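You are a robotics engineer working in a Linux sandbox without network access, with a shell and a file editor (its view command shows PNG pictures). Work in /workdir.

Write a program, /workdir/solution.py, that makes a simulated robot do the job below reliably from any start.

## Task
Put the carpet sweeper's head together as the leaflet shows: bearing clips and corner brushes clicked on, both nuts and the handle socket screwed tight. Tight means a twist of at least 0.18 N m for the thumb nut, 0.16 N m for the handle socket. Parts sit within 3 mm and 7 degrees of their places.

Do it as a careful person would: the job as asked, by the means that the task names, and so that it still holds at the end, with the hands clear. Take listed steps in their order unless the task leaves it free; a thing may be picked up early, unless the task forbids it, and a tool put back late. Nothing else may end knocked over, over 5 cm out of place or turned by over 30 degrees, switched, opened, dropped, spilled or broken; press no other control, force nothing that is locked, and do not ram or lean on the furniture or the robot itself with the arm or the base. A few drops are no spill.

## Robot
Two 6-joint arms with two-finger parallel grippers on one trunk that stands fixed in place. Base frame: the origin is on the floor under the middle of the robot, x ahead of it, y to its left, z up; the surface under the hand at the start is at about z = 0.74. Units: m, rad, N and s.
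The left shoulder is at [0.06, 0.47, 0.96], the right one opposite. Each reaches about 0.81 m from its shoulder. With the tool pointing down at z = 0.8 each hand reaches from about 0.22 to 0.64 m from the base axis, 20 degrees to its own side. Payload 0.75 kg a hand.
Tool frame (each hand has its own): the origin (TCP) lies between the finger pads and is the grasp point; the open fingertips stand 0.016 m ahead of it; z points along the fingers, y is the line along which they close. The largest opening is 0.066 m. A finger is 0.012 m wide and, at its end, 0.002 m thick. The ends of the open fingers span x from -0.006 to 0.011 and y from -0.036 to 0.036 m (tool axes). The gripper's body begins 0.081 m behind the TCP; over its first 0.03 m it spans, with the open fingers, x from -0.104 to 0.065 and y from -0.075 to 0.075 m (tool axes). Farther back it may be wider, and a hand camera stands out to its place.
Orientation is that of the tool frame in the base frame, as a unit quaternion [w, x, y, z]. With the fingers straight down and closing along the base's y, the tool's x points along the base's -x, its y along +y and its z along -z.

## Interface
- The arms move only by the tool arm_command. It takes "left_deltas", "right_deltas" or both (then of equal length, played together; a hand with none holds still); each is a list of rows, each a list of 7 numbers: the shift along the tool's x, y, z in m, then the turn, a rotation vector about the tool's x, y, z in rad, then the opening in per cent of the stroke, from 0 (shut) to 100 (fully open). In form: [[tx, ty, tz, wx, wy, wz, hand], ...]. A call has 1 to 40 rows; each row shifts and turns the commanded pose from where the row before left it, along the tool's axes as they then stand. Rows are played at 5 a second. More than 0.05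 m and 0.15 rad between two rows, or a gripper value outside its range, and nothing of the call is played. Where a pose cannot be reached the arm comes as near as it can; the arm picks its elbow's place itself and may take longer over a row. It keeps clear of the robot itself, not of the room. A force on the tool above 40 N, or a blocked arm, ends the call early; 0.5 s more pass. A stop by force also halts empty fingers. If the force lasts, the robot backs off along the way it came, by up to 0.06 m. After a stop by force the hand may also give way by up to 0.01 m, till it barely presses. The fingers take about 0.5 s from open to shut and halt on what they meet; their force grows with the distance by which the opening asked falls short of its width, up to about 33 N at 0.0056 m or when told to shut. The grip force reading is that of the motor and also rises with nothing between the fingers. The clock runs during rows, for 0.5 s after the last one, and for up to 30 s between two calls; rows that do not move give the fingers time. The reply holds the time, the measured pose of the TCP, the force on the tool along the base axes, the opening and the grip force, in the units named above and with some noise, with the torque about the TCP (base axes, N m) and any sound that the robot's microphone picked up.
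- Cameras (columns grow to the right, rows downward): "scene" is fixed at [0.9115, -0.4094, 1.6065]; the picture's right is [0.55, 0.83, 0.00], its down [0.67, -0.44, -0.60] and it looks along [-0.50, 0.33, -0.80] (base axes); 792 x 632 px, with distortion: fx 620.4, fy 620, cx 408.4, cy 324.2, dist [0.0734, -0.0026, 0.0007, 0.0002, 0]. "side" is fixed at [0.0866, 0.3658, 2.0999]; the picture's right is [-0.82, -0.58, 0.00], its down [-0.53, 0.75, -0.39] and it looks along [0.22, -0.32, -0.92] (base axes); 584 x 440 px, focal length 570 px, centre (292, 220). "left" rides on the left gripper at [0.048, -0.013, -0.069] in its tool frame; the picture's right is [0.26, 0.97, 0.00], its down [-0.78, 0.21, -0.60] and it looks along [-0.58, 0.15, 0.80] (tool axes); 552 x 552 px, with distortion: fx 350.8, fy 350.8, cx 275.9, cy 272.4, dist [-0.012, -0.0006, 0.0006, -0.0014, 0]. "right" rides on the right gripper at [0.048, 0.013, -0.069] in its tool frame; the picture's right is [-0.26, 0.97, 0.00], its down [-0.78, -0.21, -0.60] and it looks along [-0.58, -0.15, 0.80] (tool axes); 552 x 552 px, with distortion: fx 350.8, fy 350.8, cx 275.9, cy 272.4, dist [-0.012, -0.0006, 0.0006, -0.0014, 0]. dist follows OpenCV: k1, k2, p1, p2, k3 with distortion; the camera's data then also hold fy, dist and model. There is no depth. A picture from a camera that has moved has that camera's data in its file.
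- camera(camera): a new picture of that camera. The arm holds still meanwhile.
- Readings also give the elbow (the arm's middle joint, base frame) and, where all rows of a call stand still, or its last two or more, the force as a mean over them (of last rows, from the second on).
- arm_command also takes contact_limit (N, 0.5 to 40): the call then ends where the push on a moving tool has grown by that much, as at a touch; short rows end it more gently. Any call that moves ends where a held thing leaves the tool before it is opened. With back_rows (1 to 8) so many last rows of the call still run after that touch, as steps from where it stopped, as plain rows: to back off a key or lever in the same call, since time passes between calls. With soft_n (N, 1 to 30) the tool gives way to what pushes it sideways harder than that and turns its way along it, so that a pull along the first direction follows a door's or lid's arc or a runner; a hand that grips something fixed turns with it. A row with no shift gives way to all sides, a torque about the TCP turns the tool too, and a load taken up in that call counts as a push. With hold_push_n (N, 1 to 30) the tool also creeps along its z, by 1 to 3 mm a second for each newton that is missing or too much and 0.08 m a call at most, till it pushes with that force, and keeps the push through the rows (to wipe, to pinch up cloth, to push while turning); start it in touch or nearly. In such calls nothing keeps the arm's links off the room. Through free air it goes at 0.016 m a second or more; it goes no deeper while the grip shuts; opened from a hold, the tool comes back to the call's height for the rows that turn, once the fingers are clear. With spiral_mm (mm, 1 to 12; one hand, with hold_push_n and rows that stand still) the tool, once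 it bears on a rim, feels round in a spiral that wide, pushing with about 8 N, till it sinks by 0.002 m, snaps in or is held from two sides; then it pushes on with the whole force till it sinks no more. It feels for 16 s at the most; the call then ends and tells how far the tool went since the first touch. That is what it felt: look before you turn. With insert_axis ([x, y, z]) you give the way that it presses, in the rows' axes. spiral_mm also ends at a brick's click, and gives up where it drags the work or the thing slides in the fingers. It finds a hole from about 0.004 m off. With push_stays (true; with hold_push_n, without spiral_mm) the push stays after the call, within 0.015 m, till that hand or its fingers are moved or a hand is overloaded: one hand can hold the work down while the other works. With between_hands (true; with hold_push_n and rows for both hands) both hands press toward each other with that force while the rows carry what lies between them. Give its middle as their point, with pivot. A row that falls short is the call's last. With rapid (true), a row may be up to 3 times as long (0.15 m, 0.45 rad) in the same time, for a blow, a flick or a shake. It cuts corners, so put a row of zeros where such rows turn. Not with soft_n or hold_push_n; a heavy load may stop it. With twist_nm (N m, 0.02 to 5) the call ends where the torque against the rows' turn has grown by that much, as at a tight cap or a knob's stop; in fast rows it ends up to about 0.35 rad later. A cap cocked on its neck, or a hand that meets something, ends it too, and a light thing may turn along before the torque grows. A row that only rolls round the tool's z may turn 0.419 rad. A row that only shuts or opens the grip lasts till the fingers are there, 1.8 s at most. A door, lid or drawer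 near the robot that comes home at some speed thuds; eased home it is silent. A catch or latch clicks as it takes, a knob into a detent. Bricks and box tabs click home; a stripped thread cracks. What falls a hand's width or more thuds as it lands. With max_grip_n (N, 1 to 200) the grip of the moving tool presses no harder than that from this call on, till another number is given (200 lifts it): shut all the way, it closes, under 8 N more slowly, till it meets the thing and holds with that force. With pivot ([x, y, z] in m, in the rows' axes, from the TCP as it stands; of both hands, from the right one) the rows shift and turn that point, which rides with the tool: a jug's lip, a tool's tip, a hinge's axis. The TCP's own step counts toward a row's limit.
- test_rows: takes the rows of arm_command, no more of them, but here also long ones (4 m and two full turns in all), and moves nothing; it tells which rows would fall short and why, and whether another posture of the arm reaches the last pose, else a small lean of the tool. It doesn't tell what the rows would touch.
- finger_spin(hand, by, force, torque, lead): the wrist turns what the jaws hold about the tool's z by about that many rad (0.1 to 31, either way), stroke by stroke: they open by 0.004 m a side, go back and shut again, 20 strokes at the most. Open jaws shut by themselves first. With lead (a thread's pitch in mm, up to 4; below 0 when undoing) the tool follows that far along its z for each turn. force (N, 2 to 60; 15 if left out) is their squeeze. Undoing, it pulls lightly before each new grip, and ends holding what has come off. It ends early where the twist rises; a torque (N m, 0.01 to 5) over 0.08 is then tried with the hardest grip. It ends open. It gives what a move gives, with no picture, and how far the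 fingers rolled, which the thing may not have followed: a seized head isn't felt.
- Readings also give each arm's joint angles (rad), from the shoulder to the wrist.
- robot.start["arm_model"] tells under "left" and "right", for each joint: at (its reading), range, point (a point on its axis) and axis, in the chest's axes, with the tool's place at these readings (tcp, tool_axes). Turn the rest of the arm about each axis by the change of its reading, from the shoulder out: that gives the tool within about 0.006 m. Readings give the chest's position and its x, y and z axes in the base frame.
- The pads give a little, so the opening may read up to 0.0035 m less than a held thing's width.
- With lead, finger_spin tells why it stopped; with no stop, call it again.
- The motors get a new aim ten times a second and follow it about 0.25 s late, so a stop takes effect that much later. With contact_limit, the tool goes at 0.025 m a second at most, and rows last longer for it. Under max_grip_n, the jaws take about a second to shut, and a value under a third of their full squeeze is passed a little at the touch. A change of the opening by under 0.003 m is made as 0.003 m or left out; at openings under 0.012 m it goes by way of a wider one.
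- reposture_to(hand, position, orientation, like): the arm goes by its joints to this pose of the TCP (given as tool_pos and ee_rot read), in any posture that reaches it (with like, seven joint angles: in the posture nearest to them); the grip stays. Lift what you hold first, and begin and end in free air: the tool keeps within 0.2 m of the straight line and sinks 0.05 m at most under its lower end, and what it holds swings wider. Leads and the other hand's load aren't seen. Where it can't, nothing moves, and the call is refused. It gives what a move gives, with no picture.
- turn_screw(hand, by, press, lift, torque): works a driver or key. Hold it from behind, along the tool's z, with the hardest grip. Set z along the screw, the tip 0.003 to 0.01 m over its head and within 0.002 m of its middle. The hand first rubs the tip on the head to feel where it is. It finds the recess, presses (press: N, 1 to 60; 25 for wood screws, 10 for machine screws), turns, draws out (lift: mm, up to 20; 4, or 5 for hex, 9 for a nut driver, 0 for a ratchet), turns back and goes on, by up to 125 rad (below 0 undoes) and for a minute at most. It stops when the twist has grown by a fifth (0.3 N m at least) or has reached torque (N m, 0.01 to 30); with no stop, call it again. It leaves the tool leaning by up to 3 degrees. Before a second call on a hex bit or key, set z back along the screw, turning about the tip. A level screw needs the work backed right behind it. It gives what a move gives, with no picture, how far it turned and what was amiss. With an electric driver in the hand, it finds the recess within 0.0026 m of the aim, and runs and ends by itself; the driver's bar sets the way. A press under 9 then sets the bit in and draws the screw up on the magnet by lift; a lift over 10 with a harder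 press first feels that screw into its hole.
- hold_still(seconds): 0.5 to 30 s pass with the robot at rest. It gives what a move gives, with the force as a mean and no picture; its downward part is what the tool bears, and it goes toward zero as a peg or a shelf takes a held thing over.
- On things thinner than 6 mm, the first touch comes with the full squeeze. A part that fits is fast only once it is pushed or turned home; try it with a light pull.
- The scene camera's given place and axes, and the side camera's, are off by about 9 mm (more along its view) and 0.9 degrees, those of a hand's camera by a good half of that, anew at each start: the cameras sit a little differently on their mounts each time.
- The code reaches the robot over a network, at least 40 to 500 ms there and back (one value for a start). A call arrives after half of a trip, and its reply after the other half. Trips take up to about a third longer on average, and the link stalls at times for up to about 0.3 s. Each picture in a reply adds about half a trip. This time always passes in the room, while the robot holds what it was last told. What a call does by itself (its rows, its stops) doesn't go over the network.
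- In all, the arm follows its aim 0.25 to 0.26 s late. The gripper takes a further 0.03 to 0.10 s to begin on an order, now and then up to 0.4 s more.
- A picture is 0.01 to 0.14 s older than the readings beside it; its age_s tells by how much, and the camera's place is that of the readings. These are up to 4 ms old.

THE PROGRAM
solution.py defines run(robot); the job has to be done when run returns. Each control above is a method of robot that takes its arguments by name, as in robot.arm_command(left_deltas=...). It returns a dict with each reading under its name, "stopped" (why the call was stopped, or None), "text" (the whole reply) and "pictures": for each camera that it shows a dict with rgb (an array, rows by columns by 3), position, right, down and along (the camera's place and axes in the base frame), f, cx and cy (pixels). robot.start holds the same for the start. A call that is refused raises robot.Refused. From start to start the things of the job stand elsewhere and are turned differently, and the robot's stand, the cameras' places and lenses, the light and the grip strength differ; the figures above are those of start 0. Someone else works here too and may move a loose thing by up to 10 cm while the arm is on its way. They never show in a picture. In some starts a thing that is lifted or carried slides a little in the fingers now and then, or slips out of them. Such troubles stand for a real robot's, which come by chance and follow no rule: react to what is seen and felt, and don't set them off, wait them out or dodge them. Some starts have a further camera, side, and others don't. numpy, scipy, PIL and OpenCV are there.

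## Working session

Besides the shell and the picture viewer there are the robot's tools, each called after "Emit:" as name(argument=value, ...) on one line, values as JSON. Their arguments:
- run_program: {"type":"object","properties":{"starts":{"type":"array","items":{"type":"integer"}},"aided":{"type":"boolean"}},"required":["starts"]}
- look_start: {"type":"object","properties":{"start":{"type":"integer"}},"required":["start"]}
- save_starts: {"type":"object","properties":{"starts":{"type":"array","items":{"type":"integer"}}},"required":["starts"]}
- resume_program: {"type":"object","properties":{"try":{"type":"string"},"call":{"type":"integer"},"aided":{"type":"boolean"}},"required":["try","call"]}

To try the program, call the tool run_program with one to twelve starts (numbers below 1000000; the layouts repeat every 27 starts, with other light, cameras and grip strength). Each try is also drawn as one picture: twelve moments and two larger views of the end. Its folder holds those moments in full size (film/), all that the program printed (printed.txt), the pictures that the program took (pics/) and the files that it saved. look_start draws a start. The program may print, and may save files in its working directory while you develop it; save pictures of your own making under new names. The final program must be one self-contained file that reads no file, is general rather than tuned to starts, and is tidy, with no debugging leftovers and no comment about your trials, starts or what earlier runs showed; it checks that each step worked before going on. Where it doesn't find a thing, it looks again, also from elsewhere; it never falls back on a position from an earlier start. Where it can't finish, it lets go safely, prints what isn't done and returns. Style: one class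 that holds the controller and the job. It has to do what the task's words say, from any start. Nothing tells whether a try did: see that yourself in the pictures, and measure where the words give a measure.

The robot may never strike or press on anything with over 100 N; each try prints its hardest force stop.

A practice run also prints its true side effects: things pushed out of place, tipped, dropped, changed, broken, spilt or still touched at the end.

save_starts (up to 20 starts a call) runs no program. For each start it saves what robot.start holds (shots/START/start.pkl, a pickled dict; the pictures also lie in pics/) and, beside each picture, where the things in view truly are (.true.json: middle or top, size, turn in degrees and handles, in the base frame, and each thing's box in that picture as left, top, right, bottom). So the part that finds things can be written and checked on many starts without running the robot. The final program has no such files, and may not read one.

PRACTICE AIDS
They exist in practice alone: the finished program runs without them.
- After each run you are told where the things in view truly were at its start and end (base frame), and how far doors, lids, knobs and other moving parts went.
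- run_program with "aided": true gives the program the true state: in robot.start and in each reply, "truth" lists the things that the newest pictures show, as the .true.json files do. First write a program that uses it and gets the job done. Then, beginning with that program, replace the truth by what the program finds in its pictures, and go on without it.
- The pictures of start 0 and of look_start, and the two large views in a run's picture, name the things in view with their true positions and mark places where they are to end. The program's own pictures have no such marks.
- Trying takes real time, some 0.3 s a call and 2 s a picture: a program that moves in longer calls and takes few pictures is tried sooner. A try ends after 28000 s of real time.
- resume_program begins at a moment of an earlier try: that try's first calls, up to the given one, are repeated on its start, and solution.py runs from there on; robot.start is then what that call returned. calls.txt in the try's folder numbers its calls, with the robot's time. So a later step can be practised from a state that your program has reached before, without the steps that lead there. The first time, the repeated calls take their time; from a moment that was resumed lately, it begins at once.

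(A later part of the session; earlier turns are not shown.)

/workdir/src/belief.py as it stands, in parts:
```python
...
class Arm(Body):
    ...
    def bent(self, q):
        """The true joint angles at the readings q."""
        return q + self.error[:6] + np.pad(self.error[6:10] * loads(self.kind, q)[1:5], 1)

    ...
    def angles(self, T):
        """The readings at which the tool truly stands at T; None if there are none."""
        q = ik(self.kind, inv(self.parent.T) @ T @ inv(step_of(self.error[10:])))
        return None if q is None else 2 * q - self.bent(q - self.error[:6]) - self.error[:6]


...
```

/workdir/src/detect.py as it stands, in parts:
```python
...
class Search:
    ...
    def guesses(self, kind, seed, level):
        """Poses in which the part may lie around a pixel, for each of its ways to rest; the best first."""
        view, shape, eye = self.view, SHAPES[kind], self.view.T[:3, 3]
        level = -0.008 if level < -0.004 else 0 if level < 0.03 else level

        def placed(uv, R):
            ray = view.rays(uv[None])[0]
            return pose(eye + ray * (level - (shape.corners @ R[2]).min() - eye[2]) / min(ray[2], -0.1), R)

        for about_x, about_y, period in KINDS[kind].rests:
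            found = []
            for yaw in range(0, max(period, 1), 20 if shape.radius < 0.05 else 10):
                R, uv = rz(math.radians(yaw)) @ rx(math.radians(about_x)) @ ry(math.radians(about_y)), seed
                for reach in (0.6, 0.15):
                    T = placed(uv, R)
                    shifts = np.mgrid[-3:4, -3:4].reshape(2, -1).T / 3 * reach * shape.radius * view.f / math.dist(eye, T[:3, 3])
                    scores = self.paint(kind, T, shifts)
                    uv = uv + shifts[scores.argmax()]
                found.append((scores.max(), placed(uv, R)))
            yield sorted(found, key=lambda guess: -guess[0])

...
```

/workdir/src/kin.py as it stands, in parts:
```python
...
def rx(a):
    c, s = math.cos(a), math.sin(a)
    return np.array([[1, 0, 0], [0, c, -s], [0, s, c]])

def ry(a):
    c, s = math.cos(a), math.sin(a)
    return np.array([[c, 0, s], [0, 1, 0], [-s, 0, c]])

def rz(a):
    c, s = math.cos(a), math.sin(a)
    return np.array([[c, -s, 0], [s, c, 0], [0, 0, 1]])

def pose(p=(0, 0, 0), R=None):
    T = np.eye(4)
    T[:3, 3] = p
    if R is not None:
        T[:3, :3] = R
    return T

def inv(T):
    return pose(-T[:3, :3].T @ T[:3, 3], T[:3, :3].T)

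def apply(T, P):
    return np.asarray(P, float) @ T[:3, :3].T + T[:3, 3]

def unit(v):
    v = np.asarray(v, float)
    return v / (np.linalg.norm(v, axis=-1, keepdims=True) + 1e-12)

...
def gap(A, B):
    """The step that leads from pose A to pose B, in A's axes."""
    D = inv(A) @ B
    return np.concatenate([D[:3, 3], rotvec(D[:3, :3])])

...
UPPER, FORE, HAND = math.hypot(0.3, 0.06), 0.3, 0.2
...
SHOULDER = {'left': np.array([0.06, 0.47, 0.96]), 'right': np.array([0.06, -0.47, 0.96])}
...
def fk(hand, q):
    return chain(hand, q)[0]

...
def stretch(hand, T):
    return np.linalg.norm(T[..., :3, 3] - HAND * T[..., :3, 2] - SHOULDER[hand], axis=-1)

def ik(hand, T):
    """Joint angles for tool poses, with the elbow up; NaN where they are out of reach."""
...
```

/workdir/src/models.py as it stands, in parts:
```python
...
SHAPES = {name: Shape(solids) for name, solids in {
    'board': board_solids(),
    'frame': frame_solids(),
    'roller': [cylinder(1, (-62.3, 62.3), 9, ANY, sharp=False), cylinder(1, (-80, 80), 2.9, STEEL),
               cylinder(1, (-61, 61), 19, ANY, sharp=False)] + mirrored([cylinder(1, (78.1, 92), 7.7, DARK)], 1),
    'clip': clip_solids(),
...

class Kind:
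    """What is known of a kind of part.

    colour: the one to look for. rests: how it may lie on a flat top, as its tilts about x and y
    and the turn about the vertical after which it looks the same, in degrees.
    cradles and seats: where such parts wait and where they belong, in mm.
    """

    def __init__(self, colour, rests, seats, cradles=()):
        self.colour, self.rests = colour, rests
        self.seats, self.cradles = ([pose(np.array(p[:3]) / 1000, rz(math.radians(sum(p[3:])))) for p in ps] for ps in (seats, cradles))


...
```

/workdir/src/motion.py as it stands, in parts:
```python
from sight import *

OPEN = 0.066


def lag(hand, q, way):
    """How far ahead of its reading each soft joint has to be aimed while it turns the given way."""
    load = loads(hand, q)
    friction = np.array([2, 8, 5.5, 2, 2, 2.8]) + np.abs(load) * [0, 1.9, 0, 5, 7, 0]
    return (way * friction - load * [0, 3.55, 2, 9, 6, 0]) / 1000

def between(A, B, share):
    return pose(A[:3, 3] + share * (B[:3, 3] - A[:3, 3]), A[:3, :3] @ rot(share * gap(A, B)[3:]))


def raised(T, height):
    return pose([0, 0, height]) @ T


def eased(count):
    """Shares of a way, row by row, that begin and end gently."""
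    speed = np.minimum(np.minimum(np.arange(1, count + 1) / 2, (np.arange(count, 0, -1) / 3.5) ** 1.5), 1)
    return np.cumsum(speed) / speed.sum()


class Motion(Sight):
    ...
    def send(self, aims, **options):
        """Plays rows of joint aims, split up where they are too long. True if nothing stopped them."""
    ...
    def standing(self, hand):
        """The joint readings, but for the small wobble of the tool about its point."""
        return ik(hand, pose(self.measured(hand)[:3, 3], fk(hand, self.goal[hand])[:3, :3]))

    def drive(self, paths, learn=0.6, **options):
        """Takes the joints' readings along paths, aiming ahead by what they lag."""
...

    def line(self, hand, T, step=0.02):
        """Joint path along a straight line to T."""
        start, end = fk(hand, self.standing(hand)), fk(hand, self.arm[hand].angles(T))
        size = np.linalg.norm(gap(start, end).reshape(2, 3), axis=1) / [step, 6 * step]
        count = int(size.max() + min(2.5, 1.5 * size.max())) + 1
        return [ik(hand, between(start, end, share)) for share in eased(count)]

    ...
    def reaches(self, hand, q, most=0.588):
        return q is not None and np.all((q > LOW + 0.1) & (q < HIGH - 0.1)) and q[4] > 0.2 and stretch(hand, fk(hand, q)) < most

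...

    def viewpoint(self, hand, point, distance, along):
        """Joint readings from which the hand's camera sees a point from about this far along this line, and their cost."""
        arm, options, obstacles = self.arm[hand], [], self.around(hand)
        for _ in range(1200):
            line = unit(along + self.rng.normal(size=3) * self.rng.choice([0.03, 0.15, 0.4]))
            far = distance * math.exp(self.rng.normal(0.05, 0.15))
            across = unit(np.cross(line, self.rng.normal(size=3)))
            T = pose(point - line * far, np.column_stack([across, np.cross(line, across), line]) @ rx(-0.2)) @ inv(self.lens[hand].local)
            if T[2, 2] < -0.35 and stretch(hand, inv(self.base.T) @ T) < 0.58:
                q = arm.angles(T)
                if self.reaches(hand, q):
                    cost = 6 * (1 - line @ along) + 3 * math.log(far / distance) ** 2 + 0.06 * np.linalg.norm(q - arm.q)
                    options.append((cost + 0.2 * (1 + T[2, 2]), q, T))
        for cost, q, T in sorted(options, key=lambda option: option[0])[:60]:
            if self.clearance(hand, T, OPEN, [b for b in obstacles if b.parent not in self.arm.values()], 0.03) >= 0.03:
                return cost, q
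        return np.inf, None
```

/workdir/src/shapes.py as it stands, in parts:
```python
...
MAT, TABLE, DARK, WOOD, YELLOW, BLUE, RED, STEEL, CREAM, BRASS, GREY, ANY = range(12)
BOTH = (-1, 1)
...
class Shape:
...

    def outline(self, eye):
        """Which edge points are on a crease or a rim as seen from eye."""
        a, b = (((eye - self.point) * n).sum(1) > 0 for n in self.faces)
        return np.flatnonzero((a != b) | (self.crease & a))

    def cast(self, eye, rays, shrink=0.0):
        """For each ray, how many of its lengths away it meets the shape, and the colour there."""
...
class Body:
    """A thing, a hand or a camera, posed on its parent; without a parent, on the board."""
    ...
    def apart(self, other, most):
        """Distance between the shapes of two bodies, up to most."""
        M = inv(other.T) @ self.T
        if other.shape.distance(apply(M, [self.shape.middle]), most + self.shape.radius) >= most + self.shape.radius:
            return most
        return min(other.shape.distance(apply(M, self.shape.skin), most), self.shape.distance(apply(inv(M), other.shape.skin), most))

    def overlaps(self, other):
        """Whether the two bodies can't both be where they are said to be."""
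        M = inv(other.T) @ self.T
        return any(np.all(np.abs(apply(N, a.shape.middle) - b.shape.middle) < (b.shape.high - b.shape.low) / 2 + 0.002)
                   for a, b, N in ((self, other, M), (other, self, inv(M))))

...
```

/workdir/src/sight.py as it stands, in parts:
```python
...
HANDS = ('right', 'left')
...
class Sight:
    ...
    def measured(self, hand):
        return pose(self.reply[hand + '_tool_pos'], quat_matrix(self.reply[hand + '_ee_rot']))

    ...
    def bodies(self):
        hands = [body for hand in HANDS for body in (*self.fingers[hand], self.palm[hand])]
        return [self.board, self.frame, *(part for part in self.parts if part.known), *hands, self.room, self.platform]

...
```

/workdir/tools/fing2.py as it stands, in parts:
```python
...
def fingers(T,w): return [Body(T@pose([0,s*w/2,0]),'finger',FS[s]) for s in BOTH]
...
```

```bash
cd /workdir; python - <<'E'
s=open('src/models.py').read()
i=s.index('class Kind:')
s=s[:i]+'''def grips(width, yaw, leans, depths, points=((0, 0, 0),)):
    """Ways to hold a part, each as the tool's pose in the part's axes, the width held and a cost.

    The fingers close along the part's y turned by yaw, lean about that line by up to so many degrees
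    and reach one of the depths beyond one of the points. The first depth and point are the best.
    """
    turns = [rz(math.radians(yaw)) @ ry(math.radians(180 + lean)) for lean in range(-min(leans, 165), leans + 1, 15)]
    return [(pose((point + R @ [-3.6, 0, depth - 16]) / 1000, R), width / 1000, 0.12 * i + 0.1 * math.dist(point, points[0]) / 20)
            for R in turns for i, depth in enumerate(depths) for point in points]


class Kind:
    """What is known of a kind of part; lengths are given in mm and angles in degrees.

    colour: the one to look for. fold: in how many turns about its z it is the same.
    rests: how it may lie on a flat top, as its tilts about x and y and the turn about the vertical after which
    it looks the same; it may be put down in the first so many (stands) of these ways.
    seats and cradles: where such parts belong and where they wait. entry: how far above its seat it first meets the rest.
    lean: how far the hand may lean at the seat.
    """

    def __init__(self, colour, fold, rests, stands, seats, entry, lean, holds, cradles=()):
        self.colour, self.stands, self.entry, self.lean = colour, stands, entry / 1000, math.radians(lean)
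        self.turns = np.array([pose(R=rz(2 * np.pi * i / fold)) for i in range(fold)])
        self.rests = [(rx(math.radians(x)) @ ry(math.radians(y)), period) for x, y, period in rests]
        self.seats, self.cradles = ([pose(np.array(p[:3]) / 1000, rz(math.radians(sum(p[3:])))) for p in ps] for ps in (seats, cradles))
        self.grips, self.widths, self.costs = map(np.array, zip(*holds))


KINDS = {
    'roller': Kind(WOOD, 2, [(0, 0, 180)], 0, [(0, 0, 27)], 11, 30, grips(18, 90, 45, (8,)), [(60, -310, 25)]),
    'clip': Kind(YELLOW, 2, [(90, 0, 360), (0, 0, 180), (180, 0, 180), (0, 90, 360)], 2, [(0, 71.5, 41.6), (0, -71.5, 41.6)],
                 7.5, 45, grips(22, 90, 180, (6, 2.5, -0.5), [(0, 0, 5)])),
    'wheel': Kind(DARK, 2, [(0, 0, 180), (68, 0, 360)], 0, [(x, y, 27) for y in (85, -85) for x in (32, -32)], 13.5, 30,
                  grips(14.6, 0, 45, (-10.5,)), [(-30.5, y, 25) for y in (-220, -278, -336, -394)]),
    'pan': Kind(BLUE, 2, [(0, 0, 180), (0, 94, 360)], 1, [(51.5, 0, 34.6), (-51.5, 0, 34.6)], 23.5, 30,
                grips(11.6, 0, 60, (6,), [(0, 0, 14)])),
    'comb': Kind(GREY, 2, [(0, 0, 180), (0, 87, 360)], 0, [(26.5, 0, 31.6), (-26.5, 0, 31.6)], 23.5, 30,
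                 grips(7, 90, 30, (4,), [(0, y, 15) for y in (0, 22, -22)]), [(-145, 160, 22.7), (-205, 160, 22.7)]),
    'brush': Kind(CREAM, 24, [(0, 0, 0), (20, 0, 360), (180, 0, 0), (120, 0, 360)], 1, [(-80, 127, 25.8), (-80, -127, 25.8)],
                  11.5, 15, grips(18, 0, 45, (5, 2), [(0, 0, 4)])),
    'hood': Kind(RED, 2, [(0, 0, 180)], 1, [(0, 0, 48.5)], 35, 30, grips(34, 0, 45, (4, 1.5), [(0, 0, 18)])),
    'yoke': Kind(STEEL, 2, [(0, 0, 180), (0, 108, 360)], 1, [(0, 0, 90, 90)], 23, 15,
                 grips(24, 0, 30, (3,), [(0, 0, -12.5)]), [(-145, -60, 27)]),
    'nut': Kind(BRASS, 24, [(0, 0, 0), (25, 0, 360), (50, 0, 360), (90, 0, 180)], 1, [(80, 0, 87.7), (-80, 0, 87.7)], 15, 0,
                grips(26, 0, 60, (4, 1.5))),
    'socket': Kind(DARK, 24, [(90, 0, 360), (0, 0, 0), (180, 0, 0)], 2, [(0, 0, 127.7)], 14.5, 0,
                   grips(22, 0, 135, (6,), [(0, 0, z) for z in (10, 22, -5)])),
}


class Part(Body):
    """A part of the sweeper. It is known while its place is, and done once it sits where it belongs."""

    def __init__(self, kind):
        super().__init__(kind, np.eye(4), shape=SHAPES[kind])
        self.known = self.done = False
        self.support = None
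'''
s=s.replace("grips(24, 0, 30, (3,), [(0, 0, -12.5)])","grips(24, 90, 30, (3,), [(0, 0, -12.5)])")
open('src/models.py','w').write(s)

s=open('src/detect.py').read()
s=s.replace("for about_x, about_y, period in KINDS[kind].rests:","for rest, period in KINDS[kind].rests:")
s=s.replace("rz(math.radians(yaw)) @ rx(math.radians(about_x)) @ ry(math.radians(about_y)), seed","rz(math.radians(yaw)) @ rest, seed")
open('src/detect.py','w').write(s)

s=open('src/belief.py').read()
s=s.replace('''stands at T; None if there are none."""''','''stands at T; NaN if there are none."""''')
s=s.replace("return None if q is None else 2 * q","return 2 * q")
open('src/belief.py','w').write(s)

s=open('src/shapes.py').read()
s=s.replace('''    def outline(self, eye):''','''    def resting(self, R, at):
        """Its pose when it lies on a level top at this point, turned by R."""
        return pose(np.subtract(at, [0, 0, (self.corners @ R[2]).min()]), R)

    def outline(self, eye):''')
open('src/shapes.py','w').write(s)
E
cat > src/plan.py <<'E'
from motion import *


class Plan(Motion):
    def free_places(self, part):
        """Poses in which the part can be put down, and their costs: the more room around it, the better."""
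        kind, others = KINDS[part.kind], [body for body in (self.board, self.frame, *self.standing_parts()) if body is not part]
        if not kind.stands:
            free = [T for T in kind.cradles if not any(Body('', T, shape=part.shape).overlaps(other) for other in others[2:])]
            return np.array(free).reshape(-1, 4, 4), np.zeros(len(free))
        cell, corner, eye = 0.004, self.board.shape.low[:2], np.array([0, 0, 10.0])
        grid = np.mgrid[:90, :220].transpose(1, 2, 0) * cell + corner + cell / 2
        rays = np.insert(grid.reshape(-1, 2), 2, -eye[2], axis=1)
        depth = np.min([body.shape.cast(apply(inv(body.T), eye), rays @ body.T[:3, :3], -0.001)[0] for body in others], axis=0)
        free = np.pad((1 - depth.reshape(90, 220)) * eye[2] < 0.003, 1)
        room = cv2.distanceTransform(free.astype(np.uint8), cv2.DIST_L2, 5)[1:-1, 1:-1] * cell - cell / 2
        spots, shape = grid[::4, ::4][room[::4, ::4] > 0.012], part.shape
        body = np.stack(np.meshgrid(*(np.linspace(a, b, int((b - a) / 0.012) + 2) for a, b in zip(shape.low, shape.high))), -1).reshape(-1, 3)
        places, gaps = [], []
        for rest, period in kind.rests[:kind.stands]:
            for yaw in range(0, max(period, 1), 15):
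                T = shape.resting(rz(math.radians(yaw)) @ rest, np.zeros(3))
                cells = ((np.unique(apply(T, body)[:, :2].round(4), axis=0) + spots[:, None] - corner) // cell).astype(int)
                gap_left = room[cells[..., 0].clip(0, 89), cells[..., 1].clip(0, 219)].min(1)
                good = np.flatnonzero(gap_left > 0.007)
                for i in self.rng.permutation(good)[:50 if period else 400]:
                    places.append(pose([*spots[i], 0]) @ T)
                    gaps.append(gap_left[i])
        return np.array(places).reshape(-1, 4, 4), 0.6 * np.maximum(1 - np.array(gaps) / 0.035, 0)

    def standing_parts(self):
        return [part for part in self.parts if part.known and part.parent not in self.arm.values()]

    def strain(self, hand, T, base):
        """A cost for each tool pose, while the base stands at this pose: upright, near and level is best."""
        cost = 1.5 * (1 + T[..., 2, 2]) + 2 * np.abs(T[..., 2, 1])
        T = inv(base) @ T
        palm = T[..., :3, 3] - 0.1 * T[..., :3, 2]
        good = (cost < 1.2) & (np.abs(T[..., 2, 1]) < 0.3) & (T[..., 0, 3] > 0.255) & ((palm[..., 0] > 0.255) | (palm[..., 2] > 0.93))
        good[good] = reaches(hand, T[good], 0.012)
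        return np.where(good, cost + 12 * np.maximum(stretch(hand, T) - 0.555, 0), np.inf)

    def table(self, part, places, base):
        """The cost of each grip of each hand on the part at each of the places, in each of its equal turns."""
        kind = KINDS[part.kind]
        held = kind.turns[:, None] @ kind.grips
        tips = np.array([[x, y, z, 1] for x, z in ((0.0086, 0.016), (-0.0014, 0.015), (0.068, -0.062), (-0.09, -0.085)) for y in (0,)]).T
        costs = np.empty((len(places), len(HANDS), *held.shape[:2]), np.float32)
        for first in range(0, len(places), 100):
            T = places[first:first + 100, None, None] @ held
            floor = (places[first:first + 100, 2, :3] @ part.shape.corners.T).min(1) + places[first:first + 100, 2, 3]
            clear = (T[..., 2, :] @ tips - [0, 0, 0.012, 0.012]).min(-1) > floor[:, None, None] + 0.0007
            for i, hand in enumerate(HANDS):
                costs[first:first + 100, i] = np.where(clear, self.strain(hand, T, base) + kind.costs / 2, np.inf)
        return costs

    def gape(self, hand, T, width, obstacles, most=0.008):
        """How far the fingers may open at T around a thing so wide; None if the hand has no room there."""
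        if self.clearance(hand, T, None, obstacles, 0.008) >= 0.008:
            for margin in (most, 0.005, 0.003):
                opening = min(width + 2 * min(margin, most), OPEN)
                if all(self.clearance(hand, raised(T, h), opening, obstacles, 0.002) > margin / 16 for h in (0, 0.012)):
                    return opening

    def plan(self, part, seat=None, later=None):
        """The first move of the cheapest way to bring a part to its seat, by putting it down and taking it anew.

        Gives the hand, the grip, its number and the pose to carry the part to, and whether that is the seat.
        With later, a pose of the base, the move ends on the mat and the rest is reckoned from there.
        """
        kind, obstacles = KINDS[part.kind], [body for body in self.fixed() if body is not part]
        places, fees = self.free_places(part)
        places, fees = np.vstack([[part.T, self.frame.T @ seat], places]), np.concatenate([[np.inf, 0], fees + 1])
        costs = self.table(part, places, self.base.T)
        upright = -(places[1] @ kind.grips)[:, 2, 2] > math.cos(kind.lean + 0.05)
        costs[1, ..., ~upright] = np.inf
        onward = costs if later is None else self.table(part, places, later)
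        onward[1, ..., ~upright] = np.inf
        least, least_onward, checked = costs.min(2), onward.min(2), set()

        def step(table, values, here):
            """For each hand and grip the best place to go to, and the cost from each of the places here on."""
            total = table + (values + fees)[:, None, None]
            return total.argmin(0), (table[here] + total.min(0)).reshape(len(table[here]), -1)

        def feasible(place, side, grip):
            turn = costs[place, side, :, grip].argmin()
            if (place, side, turn, grip) not in checked:
                if not self.gape(HANDS[side], places[place] @ kind.turns[turn] @ kind.grips[grip], kind.widths[grip], obstacles):
                    costs[place, side, turn, grip] = np.inf
                    least[place, side, grip] = costs[place, side, :, grip].min()
                    if later is None:
                        least_onward[place, side, grip] = least[place, side, grip]
                    return False
                checked.add((place, side, turn, grip))
            return True

        for _ in range(600):
            values, stages = np.where(np.arange(len(places)) == 1, 0, np.inf), []
            for _ in range(3):
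                stages.append(step(least_onward, values, slice(None)))
                values = np.minimum(values, stages[-1][1].min(1))
            if later is not None:
                values = np.where(np.arange(len(places)) == 1, np.inf, np.minimum(values, 20))
            moves, place = [], 0
            for goals, totals in [step(least, values, slice(1))] + stages[::-1] * (later is None):
                if place != 1 and np.isfinite(totals[place].min()):
                    side, grip = divmod(totals[place].argmin(), len(kind.grips))
                    moves.append((place, side, grip, goals[side, grip]))
                    place = goals[side, grip]
            if not moves:
                break
            if all(feasible(end, side, grip) for start, side, grip, goal in moves for end in (start, goal)):
                start, side, grip, goal = moves[0]
                first, second = (kind.turns[costs[end, side, :, grip].argmin()] for end in (start, goal))
                return Move(HANDS[side], first @ kind.grips[grip], kind.widths[grip], places[goal] @ second @ inv(first), goal == 1)
        raise Trouble(f'no way to bring the {part.kind} to its seat')
E
python - <<'E'
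s=open('/workdir/src/motion.py').read()
s=s.replace('''OPEN = 0.066

''','''OPEN = 0.066
Move = collections.namedtuple('Move', 'hand grip width goal seats')


class Trouble(Exception):
    """A step didn't go as planned."""

''',1).replace("from sight import *","import collections\nfrom sight import *")
a=s.index("    def line(self"); b=s.index("    def viewpoint(")
s=s[:a]+'''    def angles(self, hand, T):
        q = self.arm[hand].angles(T)
        if not reaches(hand, fk(hand, q), -0.003):
            raise Trouble(f'the {hand} arm does not reach')
        return q

    def line(self, hand, T, step=0.02):
        """Joint path along a straight line to T."""
        start, end = fk(hand, self.standing(hand)), fk(hand, self.angles(hand, T))
        size = np.linalg.norm(gap(start, end).reshape(2, 3), axis=1) / [step, 6 * step]
        count = int(size.max() + min(2.5, 1.5 * size.max())) + 1
        return [ik(hand, between(start, end, share)) for share in eased(count)]

    def go(self, paths, **options):
        """Drives along paths that ought to be free."""
        if not self.drive(paths, **options):
            raise Trouble(self.reply['stopped'] or 'an arm fell short')

    def shift(self, hand, T, step=0.02, **options):
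        self.go({hand: self.line(hand, T, step)}, **options)

    def grip(self, hand, opening, **options):
        """Opens or shuts the fingers, and gives their width."""
        if abs(opening - self.opening[hand]) > 0.001:
            self.opening[hand] = opening
            self.send({hand: [self.aim[hand]]}, **options)
        return self.reply[hand + '_width']

    def load(self, hand):
        return next((part for part in self.parts if part.parent is self.arm[hand]), None)

    def clearance(self, hand, T, opening, obstacles, most=0.02, load=None):
        """How near to the obstacles the hand and its load would be at T; without an opening, all but the fingers."""
        moving = [Body('', T @ pose([0, side * opening / 2, 0]), shape=SHAPES[side]) for side in BOTH if opening is not None]
        moving += [Body('', T @ body.local, shape=body.shape) for body in (self.palm[hand], load) if body]
        return min(a.apart(b, most) for a in moving for b in obstacles)

    def around(self, hand):
        """All that the hand could run into."""
        return [body for body in self.bodies() if body.parent is not self.arm[hand]]

    def fixed(self):
        """All that doesn't move with the hands."""
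        return [body for body in self.bodies() if body.parent not in self.arm.values()]

    def width(self, hand):
        return max(self.opening[hand], self.reply[hand + '_width'])

    def above(self, hand, T, least=0.0):
        """The lowest pose over T at which the hand and its load are clear of everything."""
        for height in np.arange(least, 0.12, 0.005):
            if self.clearance(hand, raised(T, height), self.width(hand), self.fixed(), 0.01, self.load(hand)) >= 0.01:
                return raised(T, height)
        return raised(T, 0.05)

    def rise(self, hand, least=0.02, step=0.012):
        T = self.above(hand, self.arm[hand].T, least)
        while not reaches(hand, fk(hand, self.arm[hand].angles(T)), -0.003) and T[2, 3] > self.arm[hand].T[2, 3]:
            T = raised(T, -0.005)
        self.shift(hand, T, step, learn=0)

    def route(self, hand, goal):
        """A joint path to the goal that goes up, across and down, as low as is safe."""
        arm, start, load = self.arm[hand], self.standing(hand), self.load(hand)
        obstacles, level = self.around(hand), inv(self.base.T)[2, 3]

        def over(q, height):
            T = fk(hand, q)
            T = raised(T, max(0, level + height - T[2, 3]))
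            wrist = T[:3, 3] - HAND * T[:3, 2] - SHOULDER[hand]
            T[:2, 3] -= unit(wrist[:2]) * max(0, math.hypot(*wrist[:2]) - math.sqrt(max(0.595 ** 2 - wrist[2] ** 2, 0)))
            return ik(hand, T)

        def room(q):
            return self.clearance(hand, self.base.T @ fk(hand, arm.bent(q)), self.width(hand), obstacles, load=load)

        near = min(room(start), room(goal), 0.02) - 0.003
        for height in (0, 0.08, 0.11, 0.14, 0.18, 0.23, 0.29):
            corners = start, over(start, height), over(goal, height), goal
            if np.isnan(corners).any():
                continue
            path = np.vstack([np.linspace(a, b, int(np.abs(b - a).max() / 0.03) + 2)[1:] for a, b in zip(corners, corners[1:])])
            path = np.vstack([start, path])
            poses = [fk(hand, q) for q in path]
            sizes = np.array([np.linalg.norm(gap(a, b).reshape(2, 3), axis=1) for a, b in zip(poses, poses[1:])])
            time = np.concatenate([[0], np.cumsum((sizes / [0.036, 0.125]).max(1) + 1e-6)])
            path = np.column_stack([np.interp(eased(int(time[-1]) + 3) * time[-1], time, joint) for joint in path.T])
            ends = np.array([min(math.dist(fk(hand, q)[:2, 3], T[:2, 3]) for T in (poses[0], poses[-1])) for q in path])
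            if all(room(path[i]) >= min(near + 0.5 * ends[i], 0.02) for i in self.rng.permutation(len(path))):
                return path
        raise Trouble(f'no free way for the {hand} arm')

    def travel(self, hand, goal):
        """Moves through free air to joint readings, with the other arm out of the way."""
        other = HANDS[hand == 'right']
        if abs(self.measured(other)[1, 3] - fk(hand, goal)[1, 3]) < 0.4 and not self.tied:
            self.park(other)
        self.go({hand: self.route(hand, goal)}, learn=0.3)

    def park(self, hand):
        side = 1 if hand == 'left' else -1
        goal = ik(hand, pose([0.36, side * 0.47, 0.99], ry(np.pi)))
        if np.abs(goal - self.arm[hand].q).max() > 0.1:
            self.go({hand: self.route(hand, goal)}, learn=0.3)

    def viewpoint(self, hand, point, distance, along):
        """Joint readings from which the hand's camera sees a point from about this far along this line, after their cost."""
        count, arm = 3000, self.arm[hand]
        line = unit(along + self.rng.normal(size=(count, 3)) * self.rng.choice([0.03, 0.15, 0.4], (count, 1)))
        far = distance * np.exp(self.rng.normal(0.05, 0.15, count))
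        across = unit(np.cross(line, self.rng.normal(size=(count, 3))))
        T = np.tile(np.eye(4), (count, 1, 1))
        T[:, :3, :3], T[:, :3, 3] = np.stack([across, np.cross(line, across), line], -1) @ rx(-0.2), point - line * far[:, None]
        T = T @ inv(self.lens[hand].local)
        read = inv(self.base.T) @ T
        cost = 6 * (1 - line @ along) + 3 * np.log(far / distance) ** 2 + 0.2 * (1 + T[:, 2, 2])
        cost += 0.06 * np.linalg.norm(ik(hand, read) - arm.q, axis=1)
        cost[~reaches(hand, read, 0.014) | (T[:, 2, 2] > -0.35) | ((read[:, 0, 3] < 0.26) & (read[:, 2, 3] < 0.93))] = np.inf
        for i in np.argsort(cost)[:60]:
            if cost[i] < np.inf and self.clearance(hand, T[i], OPEN, self.fixed(), 0.03) >= 0.03:
                return cost[i], hand, arm.angles(T[i])
        return np.inf, hand, None
'''
open('/workdir/src/motion.py','w').write(s)
E
```

```text
(no output)
```

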